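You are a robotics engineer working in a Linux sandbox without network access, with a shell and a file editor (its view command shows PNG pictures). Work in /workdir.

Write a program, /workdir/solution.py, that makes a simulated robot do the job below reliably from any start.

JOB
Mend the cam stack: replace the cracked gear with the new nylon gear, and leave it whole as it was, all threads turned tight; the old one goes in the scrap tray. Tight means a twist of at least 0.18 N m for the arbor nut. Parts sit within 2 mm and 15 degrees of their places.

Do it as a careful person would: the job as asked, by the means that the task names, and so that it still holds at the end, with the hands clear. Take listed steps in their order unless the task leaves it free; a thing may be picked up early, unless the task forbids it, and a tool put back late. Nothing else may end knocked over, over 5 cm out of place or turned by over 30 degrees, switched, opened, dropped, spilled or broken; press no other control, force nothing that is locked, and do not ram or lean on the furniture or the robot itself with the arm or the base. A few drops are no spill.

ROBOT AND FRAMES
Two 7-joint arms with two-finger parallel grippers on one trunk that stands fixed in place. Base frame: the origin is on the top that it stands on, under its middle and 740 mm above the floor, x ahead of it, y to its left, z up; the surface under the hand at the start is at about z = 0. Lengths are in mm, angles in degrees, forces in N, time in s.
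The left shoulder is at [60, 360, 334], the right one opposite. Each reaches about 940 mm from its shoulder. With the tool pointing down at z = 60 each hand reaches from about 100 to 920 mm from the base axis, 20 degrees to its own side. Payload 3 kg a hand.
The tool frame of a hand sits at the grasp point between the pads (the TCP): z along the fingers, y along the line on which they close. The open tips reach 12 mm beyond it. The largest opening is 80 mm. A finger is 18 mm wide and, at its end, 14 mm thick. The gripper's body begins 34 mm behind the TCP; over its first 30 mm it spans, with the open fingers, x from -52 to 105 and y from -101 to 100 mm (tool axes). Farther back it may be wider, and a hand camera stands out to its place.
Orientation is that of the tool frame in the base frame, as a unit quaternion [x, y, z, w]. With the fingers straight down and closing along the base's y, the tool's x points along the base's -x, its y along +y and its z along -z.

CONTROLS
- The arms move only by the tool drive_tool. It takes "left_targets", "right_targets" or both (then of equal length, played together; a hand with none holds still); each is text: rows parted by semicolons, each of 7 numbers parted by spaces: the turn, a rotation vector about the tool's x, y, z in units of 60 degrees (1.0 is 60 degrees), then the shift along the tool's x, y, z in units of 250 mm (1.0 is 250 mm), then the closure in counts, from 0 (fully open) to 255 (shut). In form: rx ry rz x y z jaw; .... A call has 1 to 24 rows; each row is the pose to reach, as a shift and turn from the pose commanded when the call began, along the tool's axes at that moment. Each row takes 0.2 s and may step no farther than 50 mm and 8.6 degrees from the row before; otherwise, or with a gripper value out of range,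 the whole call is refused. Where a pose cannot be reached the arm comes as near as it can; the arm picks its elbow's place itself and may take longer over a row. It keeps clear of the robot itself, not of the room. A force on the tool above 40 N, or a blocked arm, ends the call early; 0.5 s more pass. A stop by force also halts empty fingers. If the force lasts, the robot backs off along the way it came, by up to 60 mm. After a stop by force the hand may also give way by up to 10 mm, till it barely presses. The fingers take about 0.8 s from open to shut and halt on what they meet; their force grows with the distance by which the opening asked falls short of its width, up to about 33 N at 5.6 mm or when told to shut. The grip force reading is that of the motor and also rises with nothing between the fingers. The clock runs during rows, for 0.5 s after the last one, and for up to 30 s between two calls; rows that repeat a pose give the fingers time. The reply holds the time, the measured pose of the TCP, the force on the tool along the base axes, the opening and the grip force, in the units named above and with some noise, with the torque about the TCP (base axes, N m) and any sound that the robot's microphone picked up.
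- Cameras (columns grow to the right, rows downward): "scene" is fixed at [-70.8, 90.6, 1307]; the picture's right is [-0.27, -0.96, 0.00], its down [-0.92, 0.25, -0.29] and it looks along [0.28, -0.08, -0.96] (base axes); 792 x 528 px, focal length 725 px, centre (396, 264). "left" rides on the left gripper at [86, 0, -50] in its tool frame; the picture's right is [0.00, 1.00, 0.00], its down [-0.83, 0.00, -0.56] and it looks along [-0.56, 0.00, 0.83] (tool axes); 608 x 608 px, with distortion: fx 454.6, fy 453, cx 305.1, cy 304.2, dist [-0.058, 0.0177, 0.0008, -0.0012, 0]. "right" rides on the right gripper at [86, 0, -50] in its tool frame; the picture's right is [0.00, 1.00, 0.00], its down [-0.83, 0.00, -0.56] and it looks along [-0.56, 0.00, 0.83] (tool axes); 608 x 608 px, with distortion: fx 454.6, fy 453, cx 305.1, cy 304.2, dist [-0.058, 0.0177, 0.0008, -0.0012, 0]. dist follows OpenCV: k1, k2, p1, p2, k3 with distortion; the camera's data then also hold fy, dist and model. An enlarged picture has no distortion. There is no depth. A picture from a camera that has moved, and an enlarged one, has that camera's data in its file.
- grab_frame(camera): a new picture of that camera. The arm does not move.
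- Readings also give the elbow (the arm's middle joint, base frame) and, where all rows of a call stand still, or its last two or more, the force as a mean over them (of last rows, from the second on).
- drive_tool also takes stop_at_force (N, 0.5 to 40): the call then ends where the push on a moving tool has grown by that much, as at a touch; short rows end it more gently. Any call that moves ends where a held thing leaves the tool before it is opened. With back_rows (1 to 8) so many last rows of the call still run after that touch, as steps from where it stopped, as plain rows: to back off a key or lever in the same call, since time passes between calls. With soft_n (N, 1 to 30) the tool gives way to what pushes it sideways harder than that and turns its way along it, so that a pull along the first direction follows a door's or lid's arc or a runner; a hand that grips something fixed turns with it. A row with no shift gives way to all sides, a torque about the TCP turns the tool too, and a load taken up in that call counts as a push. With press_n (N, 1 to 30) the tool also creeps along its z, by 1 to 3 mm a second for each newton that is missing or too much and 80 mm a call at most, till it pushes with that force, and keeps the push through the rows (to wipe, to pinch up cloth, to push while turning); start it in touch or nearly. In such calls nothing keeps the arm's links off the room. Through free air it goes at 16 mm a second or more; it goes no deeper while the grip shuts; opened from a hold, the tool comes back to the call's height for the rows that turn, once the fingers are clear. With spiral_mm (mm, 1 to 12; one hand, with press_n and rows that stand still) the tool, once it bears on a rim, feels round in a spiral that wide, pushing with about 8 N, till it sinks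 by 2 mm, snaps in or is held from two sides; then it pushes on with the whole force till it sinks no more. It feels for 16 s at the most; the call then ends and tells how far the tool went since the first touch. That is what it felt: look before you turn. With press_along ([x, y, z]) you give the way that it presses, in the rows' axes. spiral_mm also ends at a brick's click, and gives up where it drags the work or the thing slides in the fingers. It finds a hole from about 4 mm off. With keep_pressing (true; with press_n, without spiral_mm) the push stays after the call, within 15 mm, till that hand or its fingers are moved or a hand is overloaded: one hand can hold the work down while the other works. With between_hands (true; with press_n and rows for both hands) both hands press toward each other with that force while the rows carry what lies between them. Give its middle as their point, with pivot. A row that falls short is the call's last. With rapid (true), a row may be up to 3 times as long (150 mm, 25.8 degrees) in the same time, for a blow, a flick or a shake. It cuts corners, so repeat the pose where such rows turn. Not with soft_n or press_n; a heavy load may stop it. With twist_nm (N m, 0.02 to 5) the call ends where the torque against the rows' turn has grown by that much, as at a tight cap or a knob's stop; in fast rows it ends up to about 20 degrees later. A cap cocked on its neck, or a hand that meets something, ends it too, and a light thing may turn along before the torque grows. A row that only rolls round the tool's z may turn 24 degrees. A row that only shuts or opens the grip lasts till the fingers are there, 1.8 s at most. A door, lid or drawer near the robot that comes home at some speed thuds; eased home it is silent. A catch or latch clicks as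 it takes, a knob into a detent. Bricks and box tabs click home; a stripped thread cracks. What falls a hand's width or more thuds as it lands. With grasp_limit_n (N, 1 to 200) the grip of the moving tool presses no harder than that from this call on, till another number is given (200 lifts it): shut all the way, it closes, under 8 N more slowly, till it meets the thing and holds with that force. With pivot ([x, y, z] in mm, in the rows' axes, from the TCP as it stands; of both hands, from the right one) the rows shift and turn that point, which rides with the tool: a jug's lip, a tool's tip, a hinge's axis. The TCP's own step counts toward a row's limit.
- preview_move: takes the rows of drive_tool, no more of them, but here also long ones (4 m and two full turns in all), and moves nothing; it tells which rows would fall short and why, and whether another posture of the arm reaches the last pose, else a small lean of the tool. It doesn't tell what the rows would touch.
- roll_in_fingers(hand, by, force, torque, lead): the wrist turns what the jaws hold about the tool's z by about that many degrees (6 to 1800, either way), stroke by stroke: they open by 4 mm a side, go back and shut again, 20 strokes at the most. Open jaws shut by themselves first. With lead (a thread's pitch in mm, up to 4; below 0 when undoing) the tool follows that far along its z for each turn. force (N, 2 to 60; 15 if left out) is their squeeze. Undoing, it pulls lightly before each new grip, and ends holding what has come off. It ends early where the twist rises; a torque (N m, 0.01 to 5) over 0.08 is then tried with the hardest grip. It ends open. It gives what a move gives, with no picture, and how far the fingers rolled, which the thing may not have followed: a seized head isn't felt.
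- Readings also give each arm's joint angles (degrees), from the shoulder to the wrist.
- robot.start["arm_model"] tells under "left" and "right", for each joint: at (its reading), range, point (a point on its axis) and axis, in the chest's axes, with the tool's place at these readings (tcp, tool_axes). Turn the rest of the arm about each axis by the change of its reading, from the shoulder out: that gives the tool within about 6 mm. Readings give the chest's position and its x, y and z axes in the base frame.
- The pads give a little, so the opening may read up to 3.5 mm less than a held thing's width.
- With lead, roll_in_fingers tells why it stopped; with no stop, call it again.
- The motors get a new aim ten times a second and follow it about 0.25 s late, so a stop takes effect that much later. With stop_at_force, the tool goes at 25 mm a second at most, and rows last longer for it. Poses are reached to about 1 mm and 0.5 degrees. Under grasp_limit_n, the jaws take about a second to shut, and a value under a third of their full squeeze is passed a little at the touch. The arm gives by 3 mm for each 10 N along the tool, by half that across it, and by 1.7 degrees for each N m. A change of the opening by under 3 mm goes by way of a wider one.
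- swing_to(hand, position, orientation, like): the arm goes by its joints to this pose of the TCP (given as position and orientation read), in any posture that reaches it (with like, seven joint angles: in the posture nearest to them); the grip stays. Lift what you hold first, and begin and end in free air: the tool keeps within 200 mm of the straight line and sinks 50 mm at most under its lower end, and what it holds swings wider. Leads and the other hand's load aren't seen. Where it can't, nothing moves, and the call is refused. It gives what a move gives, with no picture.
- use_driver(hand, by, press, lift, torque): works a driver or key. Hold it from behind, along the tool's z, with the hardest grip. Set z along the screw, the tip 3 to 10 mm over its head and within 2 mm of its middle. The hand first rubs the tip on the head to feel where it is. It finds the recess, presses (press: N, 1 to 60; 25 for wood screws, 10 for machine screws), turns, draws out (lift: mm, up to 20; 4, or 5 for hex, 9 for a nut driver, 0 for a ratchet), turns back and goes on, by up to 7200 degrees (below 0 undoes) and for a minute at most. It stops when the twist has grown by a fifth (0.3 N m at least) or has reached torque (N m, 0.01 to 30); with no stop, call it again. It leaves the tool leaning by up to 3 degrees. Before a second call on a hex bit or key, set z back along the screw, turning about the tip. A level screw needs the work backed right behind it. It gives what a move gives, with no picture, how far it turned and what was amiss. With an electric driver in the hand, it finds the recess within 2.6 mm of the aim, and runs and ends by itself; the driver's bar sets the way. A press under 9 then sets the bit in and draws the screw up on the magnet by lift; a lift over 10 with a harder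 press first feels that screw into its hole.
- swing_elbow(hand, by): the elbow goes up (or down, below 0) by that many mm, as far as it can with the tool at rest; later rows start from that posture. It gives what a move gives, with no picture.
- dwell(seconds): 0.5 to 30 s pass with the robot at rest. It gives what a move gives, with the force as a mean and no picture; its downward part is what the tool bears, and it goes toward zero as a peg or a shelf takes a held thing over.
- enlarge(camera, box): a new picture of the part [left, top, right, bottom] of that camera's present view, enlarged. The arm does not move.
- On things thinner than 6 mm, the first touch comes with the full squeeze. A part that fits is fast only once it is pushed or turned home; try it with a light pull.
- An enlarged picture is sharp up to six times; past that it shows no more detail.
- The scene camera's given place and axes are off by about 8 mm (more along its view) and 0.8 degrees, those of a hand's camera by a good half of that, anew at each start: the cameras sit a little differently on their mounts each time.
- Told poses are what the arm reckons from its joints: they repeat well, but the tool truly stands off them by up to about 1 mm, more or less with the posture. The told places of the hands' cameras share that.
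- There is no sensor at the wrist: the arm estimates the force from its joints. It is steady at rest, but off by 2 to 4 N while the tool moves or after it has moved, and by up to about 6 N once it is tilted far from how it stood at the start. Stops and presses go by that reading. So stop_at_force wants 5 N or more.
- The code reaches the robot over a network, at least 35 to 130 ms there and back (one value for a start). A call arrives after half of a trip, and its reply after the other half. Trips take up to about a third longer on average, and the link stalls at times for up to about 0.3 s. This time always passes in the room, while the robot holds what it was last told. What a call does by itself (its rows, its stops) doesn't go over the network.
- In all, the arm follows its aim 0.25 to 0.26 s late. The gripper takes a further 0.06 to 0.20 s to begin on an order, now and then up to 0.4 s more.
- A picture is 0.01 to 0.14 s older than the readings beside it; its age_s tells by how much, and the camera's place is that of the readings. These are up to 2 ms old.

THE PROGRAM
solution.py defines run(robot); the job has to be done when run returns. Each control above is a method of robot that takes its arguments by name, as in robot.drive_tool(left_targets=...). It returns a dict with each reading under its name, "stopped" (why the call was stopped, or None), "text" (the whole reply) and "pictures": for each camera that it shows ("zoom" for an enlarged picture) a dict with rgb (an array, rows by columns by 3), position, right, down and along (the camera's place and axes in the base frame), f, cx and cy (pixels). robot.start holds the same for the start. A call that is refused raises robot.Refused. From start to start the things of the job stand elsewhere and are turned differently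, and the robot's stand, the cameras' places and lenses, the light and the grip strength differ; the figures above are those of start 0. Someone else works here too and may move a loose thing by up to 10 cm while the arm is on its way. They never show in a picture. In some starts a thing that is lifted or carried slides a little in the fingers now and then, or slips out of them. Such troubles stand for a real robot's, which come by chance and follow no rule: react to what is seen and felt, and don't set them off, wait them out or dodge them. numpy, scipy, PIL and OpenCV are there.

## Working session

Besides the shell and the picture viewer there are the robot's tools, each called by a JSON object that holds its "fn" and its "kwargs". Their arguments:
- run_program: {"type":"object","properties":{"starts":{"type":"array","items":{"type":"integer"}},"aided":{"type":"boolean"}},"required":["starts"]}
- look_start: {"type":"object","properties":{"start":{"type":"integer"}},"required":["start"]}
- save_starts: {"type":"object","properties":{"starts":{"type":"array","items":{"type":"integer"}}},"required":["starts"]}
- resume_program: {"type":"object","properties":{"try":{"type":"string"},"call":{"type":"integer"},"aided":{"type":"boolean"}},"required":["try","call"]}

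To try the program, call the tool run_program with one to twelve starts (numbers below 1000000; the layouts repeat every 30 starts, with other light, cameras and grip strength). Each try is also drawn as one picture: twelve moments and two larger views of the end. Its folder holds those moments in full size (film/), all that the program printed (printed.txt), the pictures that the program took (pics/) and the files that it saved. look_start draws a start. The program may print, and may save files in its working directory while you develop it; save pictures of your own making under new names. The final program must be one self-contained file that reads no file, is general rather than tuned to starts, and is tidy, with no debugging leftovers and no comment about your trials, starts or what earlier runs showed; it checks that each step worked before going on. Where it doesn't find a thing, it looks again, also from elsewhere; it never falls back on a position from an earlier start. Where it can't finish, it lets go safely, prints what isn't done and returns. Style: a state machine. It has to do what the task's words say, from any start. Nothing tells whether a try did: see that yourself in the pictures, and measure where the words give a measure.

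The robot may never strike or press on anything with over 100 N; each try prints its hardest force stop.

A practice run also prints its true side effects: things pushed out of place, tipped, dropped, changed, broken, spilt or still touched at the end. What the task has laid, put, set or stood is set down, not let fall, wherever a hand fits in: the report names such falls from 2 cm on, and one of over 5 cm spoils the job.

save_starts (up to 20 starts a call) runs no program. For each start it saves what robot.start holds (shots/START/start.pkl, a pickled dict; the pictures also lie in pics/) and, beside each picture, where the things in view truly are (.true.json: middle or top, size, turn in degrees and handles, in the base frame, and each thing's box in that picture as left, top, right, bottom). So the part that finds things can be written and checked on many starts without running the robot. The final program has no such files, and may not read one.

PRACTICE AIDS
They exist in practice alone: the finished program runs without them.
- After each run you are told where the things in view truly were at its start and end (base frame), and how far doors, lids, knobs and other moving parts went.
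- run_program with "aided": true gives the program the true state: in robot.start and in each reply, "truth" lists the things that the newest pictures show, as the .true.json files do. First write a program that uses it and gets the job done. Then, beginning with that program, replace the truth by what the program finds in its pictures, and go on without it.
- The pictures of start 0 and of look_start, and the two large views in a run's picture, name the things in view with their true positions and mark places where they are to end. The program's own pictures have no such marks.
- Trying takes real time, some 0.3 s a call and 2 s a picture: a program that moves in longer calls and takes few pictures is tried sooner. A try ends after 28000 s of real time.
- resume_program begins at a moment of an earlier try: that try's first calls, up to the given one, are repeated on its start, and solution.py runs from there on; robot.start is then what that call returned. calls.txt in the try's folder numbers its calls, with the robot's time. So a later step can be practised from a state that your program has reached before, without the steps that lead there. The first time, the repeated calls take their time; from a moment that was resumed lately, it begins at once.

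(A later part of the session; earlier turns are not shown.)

```bash
cd /workdir && cat src/6_job.py
```

```text
# ------------------------------------------------------------------------------- the job

SLANT = 40.0
HOVER = 55.0
GAPE = 16.0
MOST_SETBACKS = 5
MOST_STEPS = 220
# Survey poses for the right arm (x, y, z, heading, slant); the left arm's are mirrored.
STATIONS = [(370, -170, 340, -20, 14), (340, 20, 340, 20, 20), (340, 200, 340, 55, 20)]
FURTHER_STATIONS = [(250, 230, 330, 30, 30), (240, 0, 330, 0, 34), (380, -60, 330, -70, 10),
                    (380, -330, 360, -40, 20)]


class State(enum.Enum):
    """Each value names the method of Job that does the step and returns the next state."""
    START = "start"
    CHOOSE = "choose"
    SEARCH = "search"
    UNSCREW = "unscrew"
    LIFT_OFF = "lift_off"
    PARK = "park"
    SCRAP = "scrap"
    FETCH = "fetch"
    MOUNT = "mount"
    SCREW_DOWN = "screw_down"
    TIGHTEN = "tighten"
    INSPECT = "inspect"
    RECOVER = "recover"
    GIVE_UP = "give_up"
    END = None


def headings_round(first, step=15):
    return sorted(np.arange(first - 180, first + 180, step), key=lambda heading: abs(heading - first))


class Job:
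    """The state machine's steps."""

    def __init__(self, robot):
        self.robot = robot
        self.arms = [Arm(robot, "right"), Arm(robot, "left")]
        self.bench = Bench(self.arms)
        self.pilot = Pilot(self.bench)
        self.cam_order = list(self.bench.cams)
        self.top_rise = 0.0
        self.tight = False

    @property
    def wanted(self):
        return [self.bench.new_gear, *self.cam_order, self.bench.nut]

    # -- moving and looking

    def go(self, choices, opening=None, but=()):
        """Go to one of the choices with the loaded arm, or with either if none is loaded."""
        arrived = self.pilot.go([self.arm] if self.arm.load else self.arms, choices, opening, but)
        if not arrived:
            return None
        self.arm, poses = arrived
        if not self.arm.pad_view:
            calibrate_on_pads(self.arm.picture())
        return poses

    def look(self, point=None, radius=0):
        """A picture with the fingers and their load left out."""
        view = self.arm.picture(point, radius)
        view.hide_fingers()
        if self.arm.load:
            view.hide(carry(view.tool @ self.arm.hold, self.arm.load.surface * [1.05, 1.05, 1]))
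        return view

    def sight_level(self, thing):
        """Measure the holder or the tray again; returns the view."""
        view = self.look(thing.middle(thing.pose), thing.radius + 4)
        unhidden = view.hidden.copy()
        if thing is self.bench.holder:
            self.bench.hide_stack(view, len(self.bench.stack))
        score, pose = fit_level(view, thing, thing.pose, 15, 10)
        view.hidden, view.fields = unhidden, {}
        thing.pose = levelled(pose) if score > SURE else None
        if thing.pose is None:
            raise Setback("the %s is not where it was" % thing.name)
        return view

    def sight_part(self, part):
        """Measure a loose part again."""
        view = self.look(part.middle(part.pose), part.radius + 14)
        score, pose = fit_part(view, part, part.pose, 12)
        if score < SURE:
            part.pose = None
            raise Setback("the %s is not where it was" % part.name)
        part.pose = self.settled(part, pose)

    @staticmethod
    def settled(part, pose):
        """The pose, made exactly level if it is nearly so."""
        lying = part.lying(pose) @ shift(z=part.height)
        return levelled(lying) @ inv(lying) @ pose if tilt(lying) < 5 else pose

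    def sight_load(self):
        """Measure how the part sits between the fingers."""
        arm, part = self.arm, self.arm.load
        view = arm.picture(part.middle(arm.pose @ arm.hold), part.radius + 7)
        score, pose = fit_part(view, part, view.tool @ arm.hold, 10, either_face=False)
        if score < SURE - 0.1:
            return False
        arm.hold = inv(view.tool) @ pose
        if not part.period:
            arm.hold = arm.hold @ turn(z=heading_of(inv(arm.hold)))
        return True

    def over_stack(self):
        """Look at the holder from above, with the hand as it takes parts off the arbor."""
        above = self.bench.holder.pose @ shift(z=STUD_TOP + 34)
        if not self.go([[above @ grip_pose(heading, SLANT)] for heading in (0, 30, -30, 60, -60)], FULLY_OPEN):
            raise Stuck("no hand gets over the arbor")
        return self.sight_level(self.bench.holder)

    def on_arbor(self, view, part, level):
        """Fit a part on the arbor, at or above its seat; returns the agreement and how high above."""
        seat = self.bench.seat(level)
        height = place(inv(self.bench.holder.pose) @ seat)[2]
        self.bench.hide_arbor(view, height + part.height)
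        guesses = [seat @ shift(z=rise) @ turn(z=spin)
                   for rise in np.arange(0, STUD_TOP - height + 2, 3.0) for spin in (-5, -2.5, 0, 2.5, 5)]
        score, pose = fit_pose(view, part.edges, view.match(part.edges, guesses, 2, 0.6)[0], (2, 2, 9, 0.5, 0.5, 9))
        rise = place(inv(seat) @ pose)[2]
        return score * (apart(seat, pose) < 4 and rise > -4), rise

    def sight_top(self):
        """Check which part is uppermost on the arbor and how far it stands above its seat."""
        stack, view = self.bench.stack, self.over_stack()
        level = len(stack) - 1
        unsorted = stack[0] is self.bench.old_gear and stack[-1] in self.bench.cams
        score, self.top_rise, part = best_of(
            (*self.on_arbor(view, part, level), part) for part in (stack[1:] if unsorted else stack[-1:]))
        if score < SURE:
            self.top_rise = 0.0
            raise Setback("the %s is not on the arbor" % stack.pop().name)
        if unsorted:
            stack.remove(part)
            stack.append(part)
            self.cam_order[:level] = stack[1:]

    def spot(self, plan, thing):
        """Try to find a thing in a survey view, checking each likely place in an enlargement."""
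        bench = self.bench
        allowed = PLAN[..., 0] < place(bench.board[0])[0] + bench.board[1][0] + 25
        for other in bench.things:
            if isinstance(other, Part) and other.pose is not None:
                allowed &= norm(PLAN - place(other.pose)[:2], axis=2) > 0.6 * other.radius
        for _, x, y in plan.candidates(thing, allowed)[:3]:
            guess = shift(x, y, BOARD_TOP)
            if isinstance(thing, Part):
                score, pose = fit_part(self.look(thing.middle(guess), thing.radius + 18), thing, guess, 14)
                pose = self.settled(thing, pose)
            else:
                rough = fit_level(plan.view, thing, guess, 70, 180)[1]
                score, pose = fit_level(self.look(thing.middle(rough), thing.radius + 8), thing, rough, 8, 4)
                pose = levelled(pose)
            if score > SURE - 0.1:
                thing.pose = pose
                return

    def survey(self, arm, station):
        """Take a whole view from a survey pose; None if the arm cannot get there."""
        x, y, z, heading, slant = station
        side = -np.sign(arm.shoulder[1])
        if not self.pilot.go([arm], [[shift(x, side * y, z) @ attitude(side * heading, slant)]], FULLY_OPEN):
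            return None
        self.arm = arm
        if not arm.pad_view:
            calibrate_on_pads(arm.picture())
        view = self.look()
        if self.bench.holder.pose is not None:
            self.bench.hide_stack(view, len(self.bench.stack))
        return Plan(view)

    # -- handling

    def descend(self, part, grip, axis):
        """Bring the open fingers down round a part, along its axis."""
        arm = self.arm
        arm.move(shift(*axis * (part.height + 4)) @ grip)
        if arm.feel(shift(*axis * 3) @ grip, 3.5, force=8) or arm.feel(grip, 1.5, force=8):
            if norm(place(arm.pose) - place(grip)) > 2.5:
                raise Setback("the fingers met something beside the %s" % part.name)

    def close_on(self, part, pose, grip):
        """Take a part that lies at the pose."""
        arm = self.arm
        self.descend(part, grip, part.lying(pose)[:3, 2])
        arm.set_jaws(0)
        if not arm.holds(part):
            raise Setback("the fingers did not get hold of the %s" % part.name)
        arm.load, arm.hold, part.pose = part, inv(arm.pose) @ pose, None

    def lower(self, goal, stride):
        """Lower the load toward a pose of its own; returns by how much it stays above it."""
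        arm = self.arm
        for _ in range(2):
            arm.feel(goal @ inv(arm.hold), stride, force=7)
            short = place(inv(goal) @ arm.pose @ arm.hold)[2] * np.sign(goal[2, 2])
            if short < 3 or arm.read("force")[2] > 7:
                break
        return short

    def let_go(self):
        part, self.arm.load = self.arm.load, None
        self.arm.set_jaws(part.width + 8)
        return part

    def set_down(self, tool):
        """Set the load down where it would be with the tool at that pose."""
        arm = self.arm
        goal = tool @ arm.hold
        arm.move(shift(z=21) @ tool)
        if self.lower(shift(z=4) @ goal, 3) > 3 or self.lower(shift(z=-1) @ goal, 1) > 8:
            self.bench.bumps.append(carry(goal, arm.load.surface))
            raise Setback("something is in the way of the %s" % arm.load.name)
        part = self.let_go()
        part.pose = goal
        arm.rise(HOVER)
        self.sight_part(part)

    def placings(self, spots):
        """Choices that set the load level on one of the spots, each a position and a heading."""
        arm = self.arm
        lying = arm.load.lying(arm.pose @ arm.hold)
        grip = inv(lying) @ arm.pose
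        tips = min(0, carry(grip, corners(finger_boxes(arm.load.width)))[:, 2].min() - 0.3)
        tools = [shift(*spot) @ shift(z=-tips) @ turn(z=heading - heading_of(grip)) @ grip for spot, heading in spots]
        return [[shift(z=HOVER) @ tool, tool] for tool in tools]

    def mountable(self):
        """Whether the load sits in the fingers so that it can go onto the arbor."""
        off = step_to(grip_pose(0, SLANT), inv(self.arm.hold))
        return bool(np.all(abs(off) < [4, 3, 5, 4, 5, 10]))

    def take_nut(self):
        """Bring the open fingers round the nut on the arbor, pointing straight down."""
        bench, nut = self.bench, self.bench.nut
        self.sight_top()
        pose = bench.seat(len(bench.stack) - 1) @ shift(z=self.top_rise)
        grips = [shift(*place(pose)) @ grip_pose(heading, 0) for heading in headings_round(-65, 30)]
        poses = self.go([[shift(z=24) @ grip, grip] for grip in grips], nut.width + GAPE, but=[bench.holder])
        if not poses:
            raise Stuck("no hand gets at the nut")
        self.descend(nut, poses[1], pose[:3, 2])
        return poses[1]

    def recentre(self, grip):
        """Bring the open fingers back to the grip's heading and axis, at their present height."""
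        self.arm.opening = self.bench.nut.width + GAPE
        self.arm.move(shift(z=place(self.arm.pose)[2] - place(grip)[2]) @ grip)

    # -- states

    def start(self):
        """Survey the bench and calibrate the working hand's camera on the holder."""
        bench, plans, views = self.bench, [], []
        for arm in self.arms:
            arm.rise(max(0, 400 - place(arm.pose)[2]))
        for station in STATIONS:
            plan = self.survey(self.arms[0], station)
            if plan:
                plans.append(plan)
                bench.set_board(plans)
                for thing in bench.missing():
                    self.spot(plan, thing)
                if bench.holder.pose is not None:
                    views.append(self.look(bench.holder.middle(bench.holder.pose), bench.holder.radius + 4))
        if not plans:
            raise Stuck("the arm reaches no survey pose")
        if len(views) > 1:
            for view in views:
                bench.hide_stack(view, len(bench.stack))
            bench.holder.pose = levelled(calibrate_on_thing(self.arm, views, bench.holder.edges, bench.holder.pose))
        return State.CHOOSE

    def choose(self):
        """Pick the next step from where the parts are."""
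        bench, load = self.bench, self.arm.load
        stack = bench.stack
        sound = stack == self.wanted[:len(stack)]
        if bench.missing():
            return State.SEARCH
        if load is bench.old_gear:
            return State.SCRAP
        if load:
            return State.MOUNT if sound and load is self.wanted[len(stack)] and self.mountable() else State.PARK
        if bench.nut in stack:
            if not sound:
                return State.UNSCREW
            if not self.tight:
                return State.SCREW_DOWN
        elif not sound or self.top_rise > 2:
            return State.LIFT_OFF
        return State.INSPECT if stack == self.wanted and bench.is_scrapped() else State.FETCH

    def search(self):
        """Look for whatever is missing: on the arbor, then from one survey pose after another."""
        bench = self.bench
        if bench.holder.pose is not None and not self.arm.load and bench.nut not in bench.stack:
            for part in [thing for thing in bench.missing() if isinstance(thing, Part)]:
                score, rise = self.on_arbor(self.over_stack(), part, len(bench.stack))
                if score > SURE:
                    bench.stack.append(part)
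                    self.top_rise = rise
        arms = [self.arm] if self.arm.load else self.arms
        for arm, station in itertools.product(arms, STATIONS + FURTHER_STATIONS):
            if not bench.missing():
                break
            plan = self.survey(arm, station)
            for thing in bench.missing() if plan else []:
                self.spot(plan, thing)
        if bench.missing():
            raise Stuck("the %s is nowhere to be seen" % bench.missing()[0].name)
        return State.CHOOSE

    def unscrew(self):
        """Turn the nut off its thread and lift it clear."""
        bench, nut = self.bench, self.bench.nut
        self.tight = False
        grip = self.take_nut()
        arm = self.arm
        for _ in range(6):
            arm.roll(by=-810, force=30, lead=-PITCH)
            if arm.holds(nut):
                break
            self.recentre(grip)
        else:
            raise Setback("the nut did not come off")
        arm.set_jaws(0)
        arm.load, arm.hold = bench.stack.pop(), inv(grip_pose(0, 0))
        self.top_rise = 0.0
        return self.draw_off()

    def draw_off(self):
        """Raise the load until it is clear of the stud."""
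        arm, bench = self.arm, self.bench
        below = STUD_TOP - place(inv(bench.holder.pose) @ arm.pose @ arm.hold)[2]
        clear = shift(z=below + 3) @ arm.aim.pose
        if all(arm.feel(clear, 5, force=9) for _ in range(2)):
            bench.stack.append(self.let_go())
            raise Setback("the %s sticks on the arbor" % bench.stack[-1].name)
        arm.rise(17)
        self.sight_load()
        return State.CHOOSE

    def lift_off(self):
        """Take the uppermost cam or gear off the arbor."""
        bench = self.bench
        self.sight_top()
        part = bench.stack[-1]
        pose = bench.seat(len(bench.stack) - 1) @ shift(z=self.top_rise if self.top_rise > 2 else 0)
        grip = pose @ grip_pose(0, SLANT)
        above = bench.holder.pose @ shift(z=STUD_TOP + 30) @ grip_pose(0, SLANT)
        if not self.go([[above, grip]], part.width + GAPE, but=[bench.holder]):
            raise Stuck("no hand gets at the %s" % part.name)
        self.close_on(part, pose, grip)
        bench.stack.pop()
        self.top_rise = 0.0
        return self.draw_off()

    def park(self):
        """Lay the load on a free spot of the board, from where it can be taken for mounting."""
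        bench, arm, part = self.bench, self.arm, self.arm.load
        board, half = bench.board
        spots = carry(board, grid(np.arange(-half[0], half[0], 15), np.arange(-half[1], half[1], 15), [0]))
        points = bench.obstacles()
        low = points[points[:, 2] < 60, :2]
        spots = [spot for spot in spots[bench.on_board(spots, part.radius + 14)]
                 if norm(low - spot[:2], axis=1).min() > part.radius + 18
                 and norm(spot - place(bench.tray.pose)) > bench.tray.radius]
        # The far rows fill first, so that the hand need not reach over what is parked.
        spots.sort(key=lambda spot: norm(spot - place(bench.holder.pose)) - 3 * spot[0])
        skew = heading_of(inv(part.lying(arm.pose @ arm.hold)) @ arm.pose)

        def handy(least):
            for spot, facing in itertools.product(spots, (10, 35, -20, 60, -50)):
                retake = shift(*spot) @ grip_pose(facing, SLANT)
                if self.pilot.ease(self.arms[0], retake, part.width + GAPE, points) > least:
                    yield spot, facing + skew

        for least, count in ((1.3, 15), (1.3, None), (0.3, None)):
            poses = self.go(self.placings(itertools.islice(handy(least), count)), part.width + 8)
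            if poses:
                self.set_down(poses[1])
                return State.CHOOSE
        raise Stuck("there is no free spot for the %s" % part.name)

    def scrap(self):
        """Lay the cracked gear in the middle of the scrap tray."""
        tray = self.bench.tray
        for _ in range(3):
            before = tray.pose
            middle = carry(before, [0, 0, TRAY_FLOOR])
            spots = [(middle, heading) for heading in headings_round(heading_of(self.arm.pose))]
            choices = [[shift(z=35) @ hover, tool] for hover, tool in self.placings(spots)]
            poses = self.go(choices, self.arm.load.width + 8)
            if not poses:
                return State.PARK
            self.sight_level(tray)
            if norm(step_to(before, tray.pose)) < 6:
                self.sight_load()
                self.set_down(self.placings([(carry(tray.pose, [0, 0, TRAY_FLOOR]), heading_of(poses[1]))])[0][1])
                break
        return State.CHOOSE

    def fetch(self):
        """Pick up the next part: ready for mounting if it lies well, otherwise any way it can be had."""
        bench = self.bench
        part = self.wanted[len(bench.stack)] if bench.is_scrapped() else bench.old_gear
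        lying = part.lying(part.pose)

        def choices(headings, slants):
            return [[lying @ shift(z=HOVER) @ grip_pose(heading, slant), lying @ grip_pose(heading, slant)]
                    for slant in slants for heading in headings]

        poses, headings = None, headings_round(heading_of(inv(lying) @ self.arm.pose))
        if part is not bench.old_gear and tilt(part.pose) < 10:
            ready = choices([0] if part.period else headings, [SLANT])
            self.arm, poses = self.pilot.go(self.arms[:1], ready, part.width + GAPE, [part]) or (self.arm, None)
        poses = poses or self.go(choices(headings, [0]), part.width + GAPE, [part])
        poses = poses or self.go(choices(headings, [0, 20, 45]), part.width + 7, [part])
        if not poses:
            raise Stuck("no hand gets at the %s" % part.name)
        before = part.pose
        self.sight_part(part)
        if not part.period:
            part.pose = part.pose @ turn(z=yaw(inv(part.pose) @ before))
        if np.all(abs(step_to(before, part.pose)) < 6):
            self.close_on(part, part.pose, part.pose @ inv(before) @ poses[1])
            self.arm.rise(35)
            self.sight_load()
        return State.CHOOSE

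    def mount(self):
        """Put the load onto the arbor: a gear or a cam down to its seat, the nut onto the stud."""
        bench, arm, part = self.bench, self.arm, self.arm.load
        if not self.go([[bench.holder.pose @ shift(z=STUD_TOP + 22) @ inv(arm.hold)]], part.width):
            raise Stuck("the hand does not get the %s over the arbor" % part.name)
        if not (self.sight_load() and self.mountable()):
            return State.PARK
        self.sight_level(bench.holder)
        arbor = bench.holder.pose
        seat = place(inv(arbor) @ bench.seat(len(bench.stack)))[2]
        # A bore's flat passes close to the stud, so the part starts down a little to that side.
        aside = -0.9 * (part is not bench.nut)
        # Each stage: shift along the holder's x, height, stride, and how far short it may end.
        stages = [(0, STUD_TOP - 6, 1, 4)] if part is bench.nut else [
            (aside, SHOULDER + 6, 1.5, 3), (0, SHOULDER - 5, 1.2, 3), (0, seat + 2, 4, 7), (0, seat - 0.7, 1, 9)]
        for height in (11, 4):
            arm.move(arbor @ shift(aside, 0, STUD_TOP + height) @ inv(arm.hold))
        for x, height, stride, slack in stages:
            if self.lower(arbor @ shift(x, 0, height), stride) > slack:
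                raise Setback("the %s did not go onto the arbor" % part.name)
        bench.stack.append(self.let_go())
        arm.rise(arbor[2, 3] + STUD_TOP + 45 - place(arm.pose)[2])
        if part is not bench.nut:
            self.sight_top()
        return State.CHOOSE

    def screw_down(self):
        """Run the nut down its thread."""
        grip = self.take_nut()
        for _ in range(4):
            stopped = self.arm.roll(by=810, force=30, lead=PITCH, torque=0.24)
            self.recentre(grip)
            if stopped:
                break
        return State.TIGHTEN

    def tighten(self):
        """Twist the seated nut with the full grip."""
        arm = self.arm
        for _ in range(3):
            start = arm.aim.pose
            arm.set_jaws(0)
            for k in range(8):
                arm.drive([arm.aim.pose @ turn(z=2), arm.aim.pose @ turn(z=4)])
            self.recentre(start) if not arm.set_jaws(44) else 0
        self.tight = True
        self.arm.rise(HOVER)
        return State.CHOOSE

    def inspect(self):
        """Look at the finished stack and the tray once more and take the hands away."""
        self.sight_top()
        self.pilot.call(None)
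        print("Done: the stack stands on the nylon gear, its nut is tight, and the cracked gear is in the tray.")
        return State.END

    def recover(self):
        """Get the hand free and up after a step that failed."""
        arm = self.arm
        if not arm.load:
            arm.set_jaws(float(arm.read("width")) + 8)
        arm.feel(shift(z=max(20, BOARD_TOP + STUD_TOP + 45 - place(arm.pose)[2])) @ arm.pose, 5, force=15)
        return State.CHOOSE if self.bench.board else State.START

    def give_up(self):
        """Lay down what is held, take the hands away and say what is left to do."""
        print("Not done")
        return State.END


def run(robot):
    job, state, setbacks = Job(robot), State.START, 0
    for step in itertools.count():
        if state is State.END:
            return
        try:
            if step == MOST_STEPS:
                raise Stuck("the job makes no headway")
            state = getattr(job, state.value)()
        except (Setback, robot.Refused) as trouble:
            print("Setback: %s" % trouble)
            setbacks += 1
            state = State.RECOVER if setbacks < MOST_SETBACKS else State.GIVE_UP
        except Stuck as trouble:
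            print("Cannot go on: %s" % trouble)
            state = State.GIVE_UP
```

```bash
cd /workdir && cat dev/debug.py dev/build.sh dev/ed.py dev/off.py dev/show.py; ls runs
```

```text
# ======== DEBUG (development only) ========
import pickle, time, traceback
np.set_printoptions(precision=2, suppress=True, linewidth=220)
LOG = open('log.txt', 'w'); VIEWS = []; CUR = {}
def log(*a): print(*a, file=LOG); LOG.flush()
def ps(T): return 'None' if T is None else '(%.1f %.1f %.1f y%.1f t%.1f)' % (*place(T), yaw(T), tilt(T))
class Spy:
    def __init__(s, r): s.r = r; s.start = r.start; s.Refused = r.Refused
    def __getattr__(s, n):
        f = getattr(s.r, n)
        def g(**k):
            try: o = f(**k)
            except s.Refused as e: log('   REFUSED', n, e); raise
            if n == 'preview_move':
                if 'every row' not in o['text']: log('   preview', o['text'][:260].replace('\n', ' '))
            elif n != 'enlarge':
                sd = k.get('hand') or ('left' if 'left_targets' in k else 'right')
                ex = [l for l in o['text'].split('\n') if not l.startswith(('time_s', 'left', 'right_', 'right j', 'chest', 'stopped', 'truth'))]
                T = np.eye(4); T[:3, :3] = Rotation.from_quat(o[sd + '_orientation']).as_matrix()
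                log('   ', n[:5], sd[0], 't%.1f' % o['time_s'], {a[:4]: b for a, b in k.items() if 'targets' not in a and a not in ('hand', 'like', 'orientation', 'position')} or '', o[sd + '_position'], 'h%.1f s%.1f' % (heading_of(T), 180 - tilt(T)), 'F', o[sd + '_force'], 'Tz', o[sd + '_wrist_torque'][2], 'w', o[sd + '_width'], 'q', [round(x) for x in o[sd + '_joint angles']], (o['stopped'] or '')[:200], ex or '')
            return o
        return g
_vi = View.__init__
def vi(s, arm, pic):
    _vi(s, arm, pic); s.n = len(VIEWS); s.fits = []
    VIEWS.append(dict(side=arm.side, reply={k: x for k, x in arm.reply.items() if k not in ('pictures', 'arm_model')}, png=cv2.imencode('.png', s.rgb.astype(np.uint8))[1], tool=s.tool, f=s.focal, c=s.centre, mount=arm.mount, fits=s.fits))
View.__init__ = vi
def spy_fit(name):
    f = globals()[name]
    def g(view, thing, *a, **k):
        t = time.process_time(); CUR['d'] = CUR.get('d', 0) + 1
        try: r = f(view, thing, *a, **k)
        finally: CUR['d'] -= 1
        if not CUR['d']:
            view.fits.append((name, thing.name, a, k, r, np.packbits(view.hidden))); log('  v%d' % view.n, name, thing.name, '%.2f' % r[0], ps(r[1]), '%.1fs' % (time.process_time() - t))
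        return r
    globals()[name] = g
for n in ('fit_part', 'fit_level'): spy_fit(n)
_fp = fit_pose
def fit_pose(*a, **k): CUR['last'] = r = _fp(*a, **k); return r
_oa = Job.on_arbor
def oa(s, view, part, level):
    r = _oa(s, view, part, level); view.fits.append(('fit_face', part.name, (s.bench.seat(level),), {}, CUR['last'], np.packbits(view.hidden)))
    log('  v%d on_arbor' % view.n, part.name, '%.2f rise %.2f' % r, ps(inv(s.bench.holder.pose) @ CUR['last'][1])); return r
Job.on_arbor = oa
def spy_state(n):
    f = getattr(Job, n)
    def g(s, *a, **k):
        CUR['job'] = s
        if n not in ('choose', 'sight_load', 'sight_top'): log('==', n, s.arm.load and s.arm.load.name, 't', s.arm.reply['time_s'])
        try: r = f(s, *a, **k)
        except (Setback, Stuck) as e: log('!!', n, type(e).__name__, e); raise
        if n == 'start': log('mount', step_to(CAMERA_MOUNT, s.arm.mount), ps(s.bench.holder.pose), ps(s.bench.board[0]), s.bench.board[1])
        if n == 'sight_load': g_ = inv(s.arm.hold); log('  grip', r, place(g_), 'h%.1f s%.1f' % (heading_of(g_), 180 - tilt(g_)), 'roll %.1f' % np.degrees(g_[2, 1]))
        return r
    setattr(Job, n, g)
for n in [s.value for s in State if s.value] + ['sight_load', 'sight_top']: spy_state(n)
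_run = run
def run(robot):
    try: _run(Spy(robot))
    except Exception: log(traceback.format_exc()); raise
    finally: pickle.dump(VIEWS, open('views.pkl', 'wb')); print('cpu', round(time.process_time()))
#!/bin/bash
cd /workdir; cat src/[1-9]*.py > solution.py
[ "$1" != final ] && cat dev/debug.py >> solution.py
[ -n "$2" ] && cat $2 >> solution.py
python3 -m py_compile solution.py && wc -l solution.py
import glob
def rep(old,new,n=1):
    hits=[(f,open(f).read()) for f in glob.glob('/workdir/src/*.py')]; hits=[(f,s) for f,s in hits if old in s]
    c=sum(s.count(old) for f,s in hits); assert c==n,(c,old[:80])
    for f,s in hits: open(f,'w').write(s.replace(old,new))
def between(a,b,new):
    hits=[(f,open(f).read()) for f in glob.glob('/workdir/src/*.py')]; hits=[(f,s) for f,s in hits if a in s]
    assert len(hits)==1 and hits[0][1].count(a)==1,(len(hits),a); f,s=hits[0]; i=s.index(a); j=s.index(b,i+1) if b else len(s)
    open(f,'w').write(s[:i]+new+s[j:])
import glob, pickle, json, sys, time
from PIL import Image
for f in sorted(glob.glob('/workdir/src/[1-9]*.py')): exec(compile(open(f).read(),f,'exec'))
np.set_printoptions(precision=2,suppress=True,linewidth=200)
class FakeArm(Arm):
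    def __init__(s,side,reply,mount=None): s.side,s.reply,s.mount=side,reply,CAMERA_MOUNT if mount is None else mount
def mkview(d,arm=None):
    a=arm or FakeArm(d['side'],d['reply'],d.get('mount')); a.reply=d['reply']
    C=d['tool'][:3,:3]@CAMERA_MOUNT[:3,:3]
    return View(a,dict(rgb=d['rgb'],f=d['f'],cx=d['c'][0],cy=d['c'][1],right=C[:,0],down=C[:,1],along=C[:,2]))
def dots(im,uv,col=(255,0,255),r=12):
    im=np.ascontiguousarray(im).astype(np.uint8)
    for u in uv: cv2.circle(im,tuple(np.round(np.clip(u,-2000,2000)*16).astype(int).tolist()),r,col,-1,cv2.LINE_AA,4)
    return im
def sheet(ims,cols,size=None):
    if size: ims=[cv2.resize(i,size if isinstance(size,tuple) else (size,size),interpolation=cv2.INTER_AREA) for i in ims]
    ims=list(ims)
    while len(ims)%cols: ims.append(ims[0]*0)
    Image.fromarray(np.vstack([np.hstack(ims[i:i+cols]) for i in range(0,len(ims),cols)])).save('/tmp/m.png')
# usage: show.py run view,view,... [size] [cols]
exec(open('/workdir/dev/off.py').read())
THINGS={t.name:t for t in [make_holder(),make_tray(),make_nut(),make_gear('cracked gear','yellow'),make_gear('nylon gear','white')]+[make_cam(*c) for c in CAMS]}
_c={}
def views(run):
    if run not in _c: _c[run]=pickle.load(open(f'/workdir/runs/{run}/views.pkl','rb'))
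    return _c[run]
def getview(run,n,fit=None):
    d=dict(views(run)[n]); d['rgb']=cv2.imdecode(d['png'],1); v=mkview(d); v.fits=d['fits']; v.truth=d['reply'].get('truth')
    if fit is not None and d['fits']: v.hidden=np.unpackbits(d['fits'][fit][5]).reshape(608,608)
    return v
def drawn(run,n):
    v=getview(run,n,-1); im=np.clip(v.tone*1.25-55,0,255).astype(np.uint8); y=40
    for name,th,a,k,r,h in v.fits:
        t=THINGS[th]; E=np.vstack(t.underside) if tilt(r[1])>90 else t.edges; v.hidden=np.unpackbits(h).reshape(608,608)
        if name=='fit_face' and r[0]<max(f[4][0] for f in v.fits if f[0]==name): continue
        u=v.project(carry(r[1],E[:,0])); im=dots(im,u[v.shows(u)]); cv2.putText(im,'%s %.2f'%(th,r[0]),(4,y),0,.7,(255,255,0),2); y+=22
    cv2.putText(im,f'{run} v{n}',(4,18),0,.7,(0,255,255),2); return im
if __name__=='__main__':
    items=[(a.split(':')[0].replace('_','_start'),int(n)) for a in sys.argv[3:] for n in a.split(':')[1].split(',')]
    sheet([drawn(*i) for i in items],int(sys.argv[1]),int(sys.argv[2]))
002_start0
003_start0
004_start0
005_start0
006_start0
007_start0
008_start0
009_start0
010_start0
011_start0
011_start13
011_start14
011_start2
011_start5
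011_start7
011_start8
011_start9
012_start0
013_start0
014_start0
014_start5
014_start9
```

```bash
cd /workdir && grep -v "^  v" runs/014_start9/log.txt | cut -c1-330 | tail -90
```

```text
== start None t 0.0
    drive r t1.0  [496.4, -440.7, 399.9] h180.0 s0.0 F [1.0, -1.1, 0.7] Tz -0.23 w 80.0 q [-10, -20, -1, 130, 0, 70, -10]  
    drive l t2.8  [525.8, 38.5, 400.0] h-179.9 s0.0 F [2.3, 1.1, -0.7] Tz 0.07 w 80.0 q [31, 1, 4, 107, 0, 72, 35]  
    drive l t6.5  [379.9, 395.8, 514.0] h110.2 s0.1 F [0.7, 0.5, -0.7] Tz 0.01 w 80.0 q [28, -46, -21, 129, -15, 95, -58]  
    drive r t11.4  [377.6, -186.7, 343.7] h-30.1 s11.4 F [0.1, -1.0, 0.8] Tz -0.01 w 80.0 q [31, -37, 2, 154, -11, 59, -112]  
    drive r t12.8  [369.9, -169.9, 339.6] h-20.0 s13.9 F [0.4, -1.7, 1.1] Tz 0.01 w 80.0 q [34, -38, 2, 156, -12, 56, -118]  
    drive r t17.5  [339.8, 20.2, 340.9] h20.0 s20.1 F [-0.6, -0.9, 0.6] Tz -0.01 w 80.0 q [49, -21, 7, 144, -14, 41, -135]  
    drive r t20.5  [340.4, 199.9, 339.7] h54.6 s20.0 F [-0.2, -1.1, -0.6] Tz -0.02 w 80.0 q [55, 4, 9, 118, -6, 38, -167]  
mount [-4.02 -5.98  8.02 -0.38 -0.08 -0.06] (269.3 -31.4 11.4 y-0.1 t0.0) (293.0 -30.0 11.0 y0.0 t0.0) [150. 319.]
== unscrew None t 20.5
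    drive r t25.4  [268.8, -31.0, 158.7] h-30.1 s39.9 F [1.1, -1.0, 0.1] Tz 0.23 w 80.0 q [49, -1, 22, 151, -52, 53, -39]  
    drive r t30.1  [379.9, -395.9, 514.5] h-110.1 s0.2 F [0.1, -1.1, 0.8] Tz -0.12 w 80.0 q [21, -44, -17, 129, -12, 94, -62]  
    drive l t35.4  [285.7, 32.6, 188.7] h-39.4 s0.4 F [-0.1, -0.2, 0.0] Tz 0.12 w 43.0 q [92, -14, -38, 155, -14, 37, -153]  
    drive l t37.2  [269.2, -30.3, 132.3] h-65.0 s0.3 F [1.2, 0.0, -1.9] Tz 0.17 w 43.0 q [100, 5, -38, 148, 7, 27, -188]  
    drive l t38.4  [269.2, -30.2, 127.1] h-65.0 s0.3 F [1.5, 0.7, -0.5] Tz 0.13 w 43.0 q [100, 6, -37, 148, 8, 26, -189]  
    drive l t40.0 {'stop': 8} [268.9, -30.4, 111.0] h-65.0 s0.3 F [0.7, 0.7, -0.2] Tz 0.12 w 43.0 q [99, 10, -35, 148, 13, 24, -192]  
    drive l t41.0 {'stop': 8} [268.9, -30.5, 108.5] h-65.0 s0.3 F [0.1, 0.5, 0.1] Tz 0.1 w 43.0 q [98, 10, -34, 148, 14, 24, -193]  
    roll_ l t94.3 {'by': -810, 'forc': 30, 'lead': -1.25} [270.3, -29.6, 112.0] h-157.0 s0.6 F [1.6, 1.2, 0.1] Tz 0.0 w 42.2 q [82, 8, -19, 149, 7, 23, 79]  ['fingers rolled: -810.0', 'strokes: 5']
    drive l t97.6  [268.9, -31.0, 112.5] h-77.7 s0.1 F [0.6, 0.8, -1.3] Tz 0.06 w 43.2 q [147, 48, -78, 142, 68, 51, 119]  
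!! unscrew Setback the left arm stopped on its way: out of reach
== recover None t 97.6
    drive l t98.8  [269.0, -31.0, 112.4] h-77.7 s0.1 F [0.3, 0.6, -1.2] Tz 0.1 w 51.1 q [147, 48, -78, 142, 68, 51, 119]  
    drive l t100.4 {'stop': 15} [268.9, -30.7, 131.1] h-77.7 s0.1 F [1.2, 0.3, -0.5] Tz 0.1 w 51.1 q [150, 51, -83, 143, 68, 56, 119]  
== unscrew None t 100.4
    drive l t105.3  [364.0, 333.4, 456.8] h135.4 s0.3 F [-0.1, 0.9, -1.1] Tz -0.09 w 51.1 q [132, 59, -148, 139, 28, 95, -72]  
    drive l t107.1  [380.3, 396.1, 513.6] h110.0 s0.1 F [0.3, 0.4, 0.6] Tz 0.07 w 51.1 q [127, 50, -152, 128, 21, 98, -102]  
    drive r t111.6  [268.8, -30.5, 156.7] h-30.3 s39.9 F [1.4, -0.2, -0.1] Tz -0.06 w 80.0 q [46, -1, 25, 151, -52, 53, -38]  
    drive r t116.3  [380.0, -396.0, 513.8] h-110.0 s0.1 F [0.2, -1.2, 2.2] Tz -0.13 w 80.0 q [20, -44, -16, 129, -11, 94, -63]  
    drive l t121.6  [285.6, 32.4, 190.7] h-39.2 s0.2 F [2.4, 2.1, 0.0] Tz 0.03 w 43.2 q [158, 57, -100, 150, 65, 67, -209]  
    drive l t123.4  [269.8, -31.3, 135.3] h-64.8 s0.2 F [1.5, 2.2, -0.6] Tz 0.03 w 43.2 q [142, 20, -75, 146, 36, 34, -208]  
    drive l t124.4  [269.1, -30.6, 129.8] h-64.7 s0.3 F [1.9, 1.5, -0.3] Tz -0.02 w 43.2 q [140, 20, -73, 146, 37, 33, -209]  
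    drive l t126.0 {'stop': 8} [269.6, -30.1, 113.4] h-64.7 s0.3 F [0.6, 1.5, -1.4] Tz 0.02 w 43.2 q [127, 17, -61, 147, 32, 29, -205]  
    drive l t127.0 {'stop': 8} [269.5, -30.3, 110.0] h-64.7 s0.3 F [2.3, 1.8, -0.8] Tz 0.06 w 43.2 q [124, 16, -57, 147, 30, 28, -204]  
    roll_ l t192.2 {'by': -810, 'forc': 30, 'lead': -1.25} [270.7, -29.5, 112.9] h25.2 s0.6 F [-1.0, 0.6, 0.0] Tz -0.02 w 42.1 q [62, 8, -1, 148, -1, 25, -92]  ['fingers rolled: -810.0', 'strokes: 6']
    drive l t195.5  [269.4, -30.5, 112.8] h-65.0 s0.3 F [1.3, 1.6, 0.2] Tz 0.01 w 43.1 q [50, 8, 12, 148, -4, 25, -180]  
    roll_ l t233.4 {'by': -810, 'forc': 30, 'lead': -1.25} [270.4, -29.6, 119.3] h-135.0 s0.2 F [1.1, 1.3, -2.0] Tz 0.03 w 27.1 q [59, 6, 3, 149, 0, 25, 107] it has come off its thread and is still held ['fingers rolled: -650.0', 'strokes: 4']
    drive l t234.4  [270.5, -29.6, 119.1] h-135.0 s0.2 F [0.7, 1.1, -2.1] Tz 0.02 w 26.9 q [59, 6, 3, 149, 0, 25, 107]  
    drive l t235.2 {'stop': 9} [270.6, -29.6, 123.4] h-135.0 s0.2 F [1.5, 0.4, -1.1] Tz -0.04 w 26.9 q [59, 6, 3, 149, 0, 26, 107]  
    drive l t236.2  [270.2, -29.1, 140.5] h-135.0 s0.2 F [1.2, 1.2, -1.2] Tz 0.13 w 26.9 q [59, 3, 3, 149, 0, 28, 106]  
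  grip True [ 0.72  0.07 11.97] h-0.0 s0.3 roll -0.3
== park arbor nut t 236.2
   preview left hand would fall short: row 11, 12, 13, 14, 15, 16, 17, 18 (row 11: the arm would meet the robot's body; short by 3.0 mm and 105.0 degrees; another posture of the arm reaches the last pose)
   preview left hand would fall short: row 11, 12, 13, 14, 15, 16, 17, 18 (row 11: the arm would meet the robot's body; short by 3.0 mm and 104.0 degrees; another posture of the arm reaches the last pose)
   preview left hand would fall short: row 11, 12, 13, 14, 15, 16 (row 11: the arm would meet the robot's body; short by 4.0 mm and 102.0 degrees; another posture of the arm reaches the last pose)
   preview left hand would fall short: row 11, 12, 13, 14, 15, 16, 17, 18 (row 11: the arm would meet the robot's body; short by 3.0 mm and 106.0 degrees; another posture of the arm reaches the last pose)
   preview left hand would fall short: row 11, 12, 13, 14, 15, 16, 17, 18 (row 11: the arm would meet the robot's body; short by 3.0 mm and 104.0 degrees; another posture of the arm reaches the last pose)
   preview left hand would fall short: row 11, 12, 13, 14, 15, 16, 17, 18 (row 11: the arm would meet the robot's body; short by 3.0 mm and 105.0 degrees; another posture of the arm reaches the last pose)
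   preview left hand would fall short: row 11, 12, 13, 14, 15, 16, 17, 18 (row 11: the arm would meet the robot's body; short by 3.0 mm and 104.0 degrees; another posture of the arm reaches the last pose)
   preview left hand would fall short: row 11, 12, 13, 14, 15, 16, 17, 18 (row 11: the arm would meet the robot's body; short by 3.0 mm and 103.0 degrees; another posture of the arm reaches the last pose)
   preview left hand would fall short: row 11, 12, 13, 14, 15, 16 (row 11: the arm would meet the robot's body; short by 4.0 mm and 101.0 degrees; another posture of the arm reaches the last pose)
   preview left hand would fall short: row 11, 12, 13, 14, 15, 16, 17, 18 (row 11: the arm would meet the robot's body; short by 3.0 mm and 107.0 degrees; another posture of the arm reaches the last pose)
   preview left hand would fall short: row 16, 17, 18 (row 16: the arm would meet the robot's body; short by 3.0 mm and 83.0 degrees; another posture of the arm reaches the last pose)
   preview left hand would fall short: row 11, 12, 13, 14, 15, 16 (row 11: the arm would meet the robot's body; short by 4.0 mm and 100.0 degrees; another posture of the arm reaches the last pose)
   preview left hand would fall short: row 16, 17, 18 (row 16: the arm would meet the robot's body; short by 3.0 mm and 81.0 degrees; another posture of the arm reaches the last pose)
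   preview left hand would fall short: row 11, 12, 13, 14, 15, 16, 17, 18 (row 11: the arm would meet the robot's body; short by 3.0 mm and 105.0 degrees; another posture of the arm reaches the last pose)
   preview left hand would fall short: row 11, 12, 13, 14, 15, 16, 17, 18 (row 11: the arm would meet the robot's body; short by 3.0 mm and 104.0 degrees; another posture of the arm reaches the last pose)
   preview left hand would fall short: row 11, 12, 13, 14, 15, 16 (row 11: the arm would meet the robot's body; short by 4.0 mm and 102.0 degrees; another posture of the arm reaches the last pose)
   preview left hand would fall short: row 11, 12, 13, 14, 15, 16, 17, 18 (row 11: the arm would meet the robot's body; short by 3.0 mm and 106.0 degrees; another posture of the arm reaches the last pose)
   preview left hand would fall short: row 13, 14, 15, 16, 17, 18 (row 13: the arm would meet the robot's body; short by 3.0 mm and 88.0 degrees; another posture of the arm reaches the last pose)
   preview left hand would fall short: row 11, 12, 13, 14, 15, 16, 17, 18 (row 11: the arm would meet the robot's body; short by 3.0 mm and 104.0 degrees; another posture of the arm reaches the last pose)
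   preview left hand would fall short: row 16, 17, 18 (row 16: the arm would meet the robot's body; short by 7.0 mm and 134.0 degrees; another posture of the arm reaches the last pose)
   preview left hand would fall short: row 16, 17, 18 (row 16: the arm would meet the robot's body; short by 8.0 mm and 135.0 degrees; another posture of the arm reaches the last pose)
   preview left hand would fall short: row 11, 12, 13, 14, 15, 16, 17, 18 (row 11: the arm would meet the robot's body; short by 3.0 mm and 107.0 degrees; another posture of the arm reaches the last pose)
   preview left hand would fall short: row 11, 12, 13, 14, 15, 16, 17, 18 (row 11: the arm would meet the robot's body; short by 3.0 mm and 105.0 degrees; another posture of the arm reaches the last pose)
   preview left hand would fall short: row 11, 12, 13, 14, 15, 16, 17, 18 (row 11: the arm would meet the robot's body; short by 3.0 mm and 104.0 degrees; another posture of the arm reaches the last pose)
   preview left hand would fall short: row 11, 12, 13, 14, 15, 16, 17, 18 (row 11: the arm would meet the robot's body; short by 3.0 mm and 103.0 degrees; another posture of the arm reaches the last pose)
   preview left hand would fall short: row 11, 12, 13, 14, 15, 16, 17, 18 (row 11: the arm would meet the robot's body; short by 3.0 mm and 108.0 degrees; another posture of the arm reaches the last pose)
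   preview left hand would fall short: row 16, 17, 18 (row 16: the arm would meet the robot's body; short by 3.0 mm and 84.0 degrees; another posture of the arm reaches the last pose)
   preview left hand would fall short: row 11, 12, 13, 14, 15, 16 (row 11: the arm would meet the robot's body; short by 4.0 mm and 101.0 degrees; another posture of the arm reaches the last pose)
   preview left hand would fall short: row 11, 12, 13, 14, 15, 16, 17, 18 (row 11: the arm would meet the robot's body; short by 3.0 mm and 107.0 degrees; another posture of the arm reaches the last pose)
!! park Stuck there is no free spot for the arbor nut
== give_up arbor nut t 236.2
```

```bash
cd /workdir && grep -n "== fetch" runs/014_start0/log.txt | head -5; awk '/== fetch/{c++} c>=1 && c<=2' runs/014_start0/log.txt | cut -c1-300 | head -60
```

```text
157:== fetch None t 380.4
176:== fetch None t 409.7
195:== fetch None t 432.5
214:== fetch None t 455.5
233:== fetch None t 478.2
== fetch None t 380.4
    drive r t383.4  [370.3, 27.5, 81.6] h-0.1 s0.1 F [0.7, -0.2, 1.4] Tz -0.06 w 67.1 q [7, 25, 40, 136, -35, 29, -104]  
  v30 fit_part nylon gear 0.82 (370.5 26.3 11.9 y-164.4 t0.1) 0.1s
    drive r t384.5  [370.2, 25.7, 47.4] h-0.1 s0.2 F [0.7, -2.9, 1.2] Tz -0.02 w 67.1 q [12, 30, 34, 134, -41, 26, -100]  
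    drive r t386.3 {'stop': 8} [370.5, 26.1, 28.8] h-0.1 s0.2 F [-0.2, -2.2, 2.8] Tz 0.07 w 67.1 q [14, 33, 32, 133, -44, 24, -98]  
    drive r t387.3 {'stop': 8} [370.3, 26.1, 25.5] h-0.1 s0.2 F [-0.6, -1.9, 3.1] Tz 0.03 w 67.1 q [14, 33, 31, 133, -44, 24, -97]  
    drive r t389.0  [370.4, 26.1, 25.5] h-0.1 s0.2 F [-1.4, -1.5, 3.0] Tz 0.0 w 50.5 q [14, 33, 31, 133, -44, 24, -97]  
    drive r t390.6  [370.5, 26.4, 61.1] h-0.1 s0.2 F [1.5, 0.8, 0.0] Tz -0.03 w 50.5 q [10, 28, 37, 135, -39, 27, -101]  
  v31 fit_part nylon gear 0.56 (370.6 26.4 47.1 y-164.4 t0.0) 0.3s
  grip True [ 0.07  0.03 13.95] h164.2 s0.2 roll -0.2
== park nylon gear t 390.6
    drive r t399.0  [392.3, 97.7, 134.8] h-118.4 s0.3 F [0.3, -0.5, 0.9] Tz -0.09 w 50.5 q [28, 22, 26, 124, -16, 37, 4]  
    drive r t401.7  [400.2, 123.0, 79.8] h-160.9 s0.3 F [1.2, -1.6, 1.1] Tz 0.05 w 50.5 q [39, 31, 16, 118, -15, 34, 46]  
    drive r t403.3  [400.0, 123.0, 45.9] h-160.9 s0.3 F [1.6, -0.8, 2.7] Tz -0.03 w 50.5 q [40, 35, 14, 116, -17, 30, 47]  
    drive r t405.1 {'stop': 7} [400.1, 123.3, 28.7] h-160.9 s0.3 F [1.0, -1.3, 2.6] Tz 0.01 w 50.5 q [41, 38, 13, 116, -17, 29, 48]  
    drive r t406.7 {'stop': 7} [400.4, 123.2, 25.9] h-160.9 s0.3 F [0.5, -1.6, 1.3] Tz 0.04 w 50.5 q [41, 38, 13, 116, -17, 28, 48] stopped in row 5 (right hand): the force on the tool changed by as much as was asked; the commanded pose now lies on the row's line, as far along as the tool got 
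    drive r t408.1  [400.4, 123.2, 25.9] h-160.9 s0.3 F [0.2, -1.5, 1.0] Tz 0.04 w 59.5 q [41, 38, 13, 116, -17, 28, 48]  
    drive r t409.7  [399.7, 123.0, 80.9] h-160.9 s0.3 F [-0.8, -0.3, -0.5] Tz -0.07 w 59.5 q [39, 31, 16, 118, -15, 34, 46]  
  v32 fit_part nylon gear 0.83 (400.2 123.2 12.0 y34.8 t0.3) 0.1s
== fetch None t 409.7
   preview right hand would fall short: row 15, 16, 18 (row 15: joint 7 at its end (1 is at the shoulder); short by 0.0 mm and 33.0 degrees; another posture of the arm reaches the last pose)
    drive r t411.7  [400.3, 122.9, 80.7] h-160.9 s0.2 F [-0.1, 0.2, 0.2] Tz -0.08 w 67.5 q [39, 31, 16, 118, -14, 33, 45]  
  v33 fit_part nylon gear 0.85 (400.1 123.3 12.1 y34.8 t0.3) 0.1s
    drive r t412.9  [399.7, 123.3, 48.1] h-160.9 s0.2 F [1.5, -2.1, 0.1] Tz 0.1 w 67.5 q [40, 35, 14, 117, -16, 30, 46]  
    drive r t414.7 {'stop': 8} [400.8, 123.5, 28.7] h-160.9 s0.2 F [-0.7, -1.0, 2.9] Tz 0.07 w 67.5 q [41, 38, 13, 116, -17, 28, 47]  
    drive r t415.6 {'stop': 8} [400.7, 123.3, 25.8] h-160.9 s0.2 F [-1.0, -2.6, 1.0] Tz 0.05 w 67.5 q [41, 38, 13, 116, -17, 28, 47]  
    drive r t417.5  [400.8, 123.3, 25.8] h-160.9 s0.2 F [-1.0, -2.1, 1.0] Tz 0.03 w 50.5 q [41, 38, 13, 116, -17, 28, 47]  
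    drive r t419.1  [400.5, 123.4, 60.4] h-160.9 s0.2 F [-1.1, -0.4, 0.1] Tz -0.19 w 50.5 q [40, 33, 15, 117, -15, 31, 46]  
  v34 fit_part nylon gear 0.61 (399.9 123.2 46.5 y34.8 t0.3) 0.3s
  grip True [ 0.6  -0.15 13.88] h164.2 s0.3 roll 0.0
== park nylon gear t 419.1
    drive r t424.2  [400.2, 123.2, 79.4] h-160.9 s0.2 F [0.8, 0.1, 0.4] Tz -0.15 w 50.5 q [39, 31, 16, 118, -14, 33, 45]  
    drive r t425.9  [399.8, 123.4, 45.9] h-160.9 s0.2 F [0.5, -1.1, 1.9] Tz 0.09 w 50.5 q [40, 35, 14, 117, -16, 30, 46]  
    drive r t427.7 {'stop': 7} [400.8, 123.2, 28.2] h-160.9 s0.2 F [0.8, -1.0, 2.6] Tz 0.12 w 50.5 q [41, 38, 13, 116, -16, 28, 47]  
    drive r t429.6 {'stop': 7} [400.9, 123.2, 26.0] h-160.9 s0.2 F [0.4, -2.0, 3.6] Tz 0.12 w 50.5 q [41, 38, 13, 116, -17, 28, 47] stopped in row 5 (right hand): the force on the tool changed by as much as was asked; the commanded pose now lies on the row's line, as far along as the tool got 
    drive r t430.9  [400.9, 123.1, 26.0] h-160.4 s0.2 F [1.2, -1.3, 3.2] Tz 0.1 w 59.5 q [41, 38, 13, 116, -17, 28, 46]  
    drive r t432.5  [400.4, 123.5, 80.9] h-160.4 s0.2 F [-0.4, 0.4, -0.7] Tz -0.15 w 59.5 q [39, 31, 16, 118, -14, 33, 45]  
  v35 fit_part nylon gear 0.85 (400.2 123.2 12.2 y34.8 t0.2) 0.1s
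```

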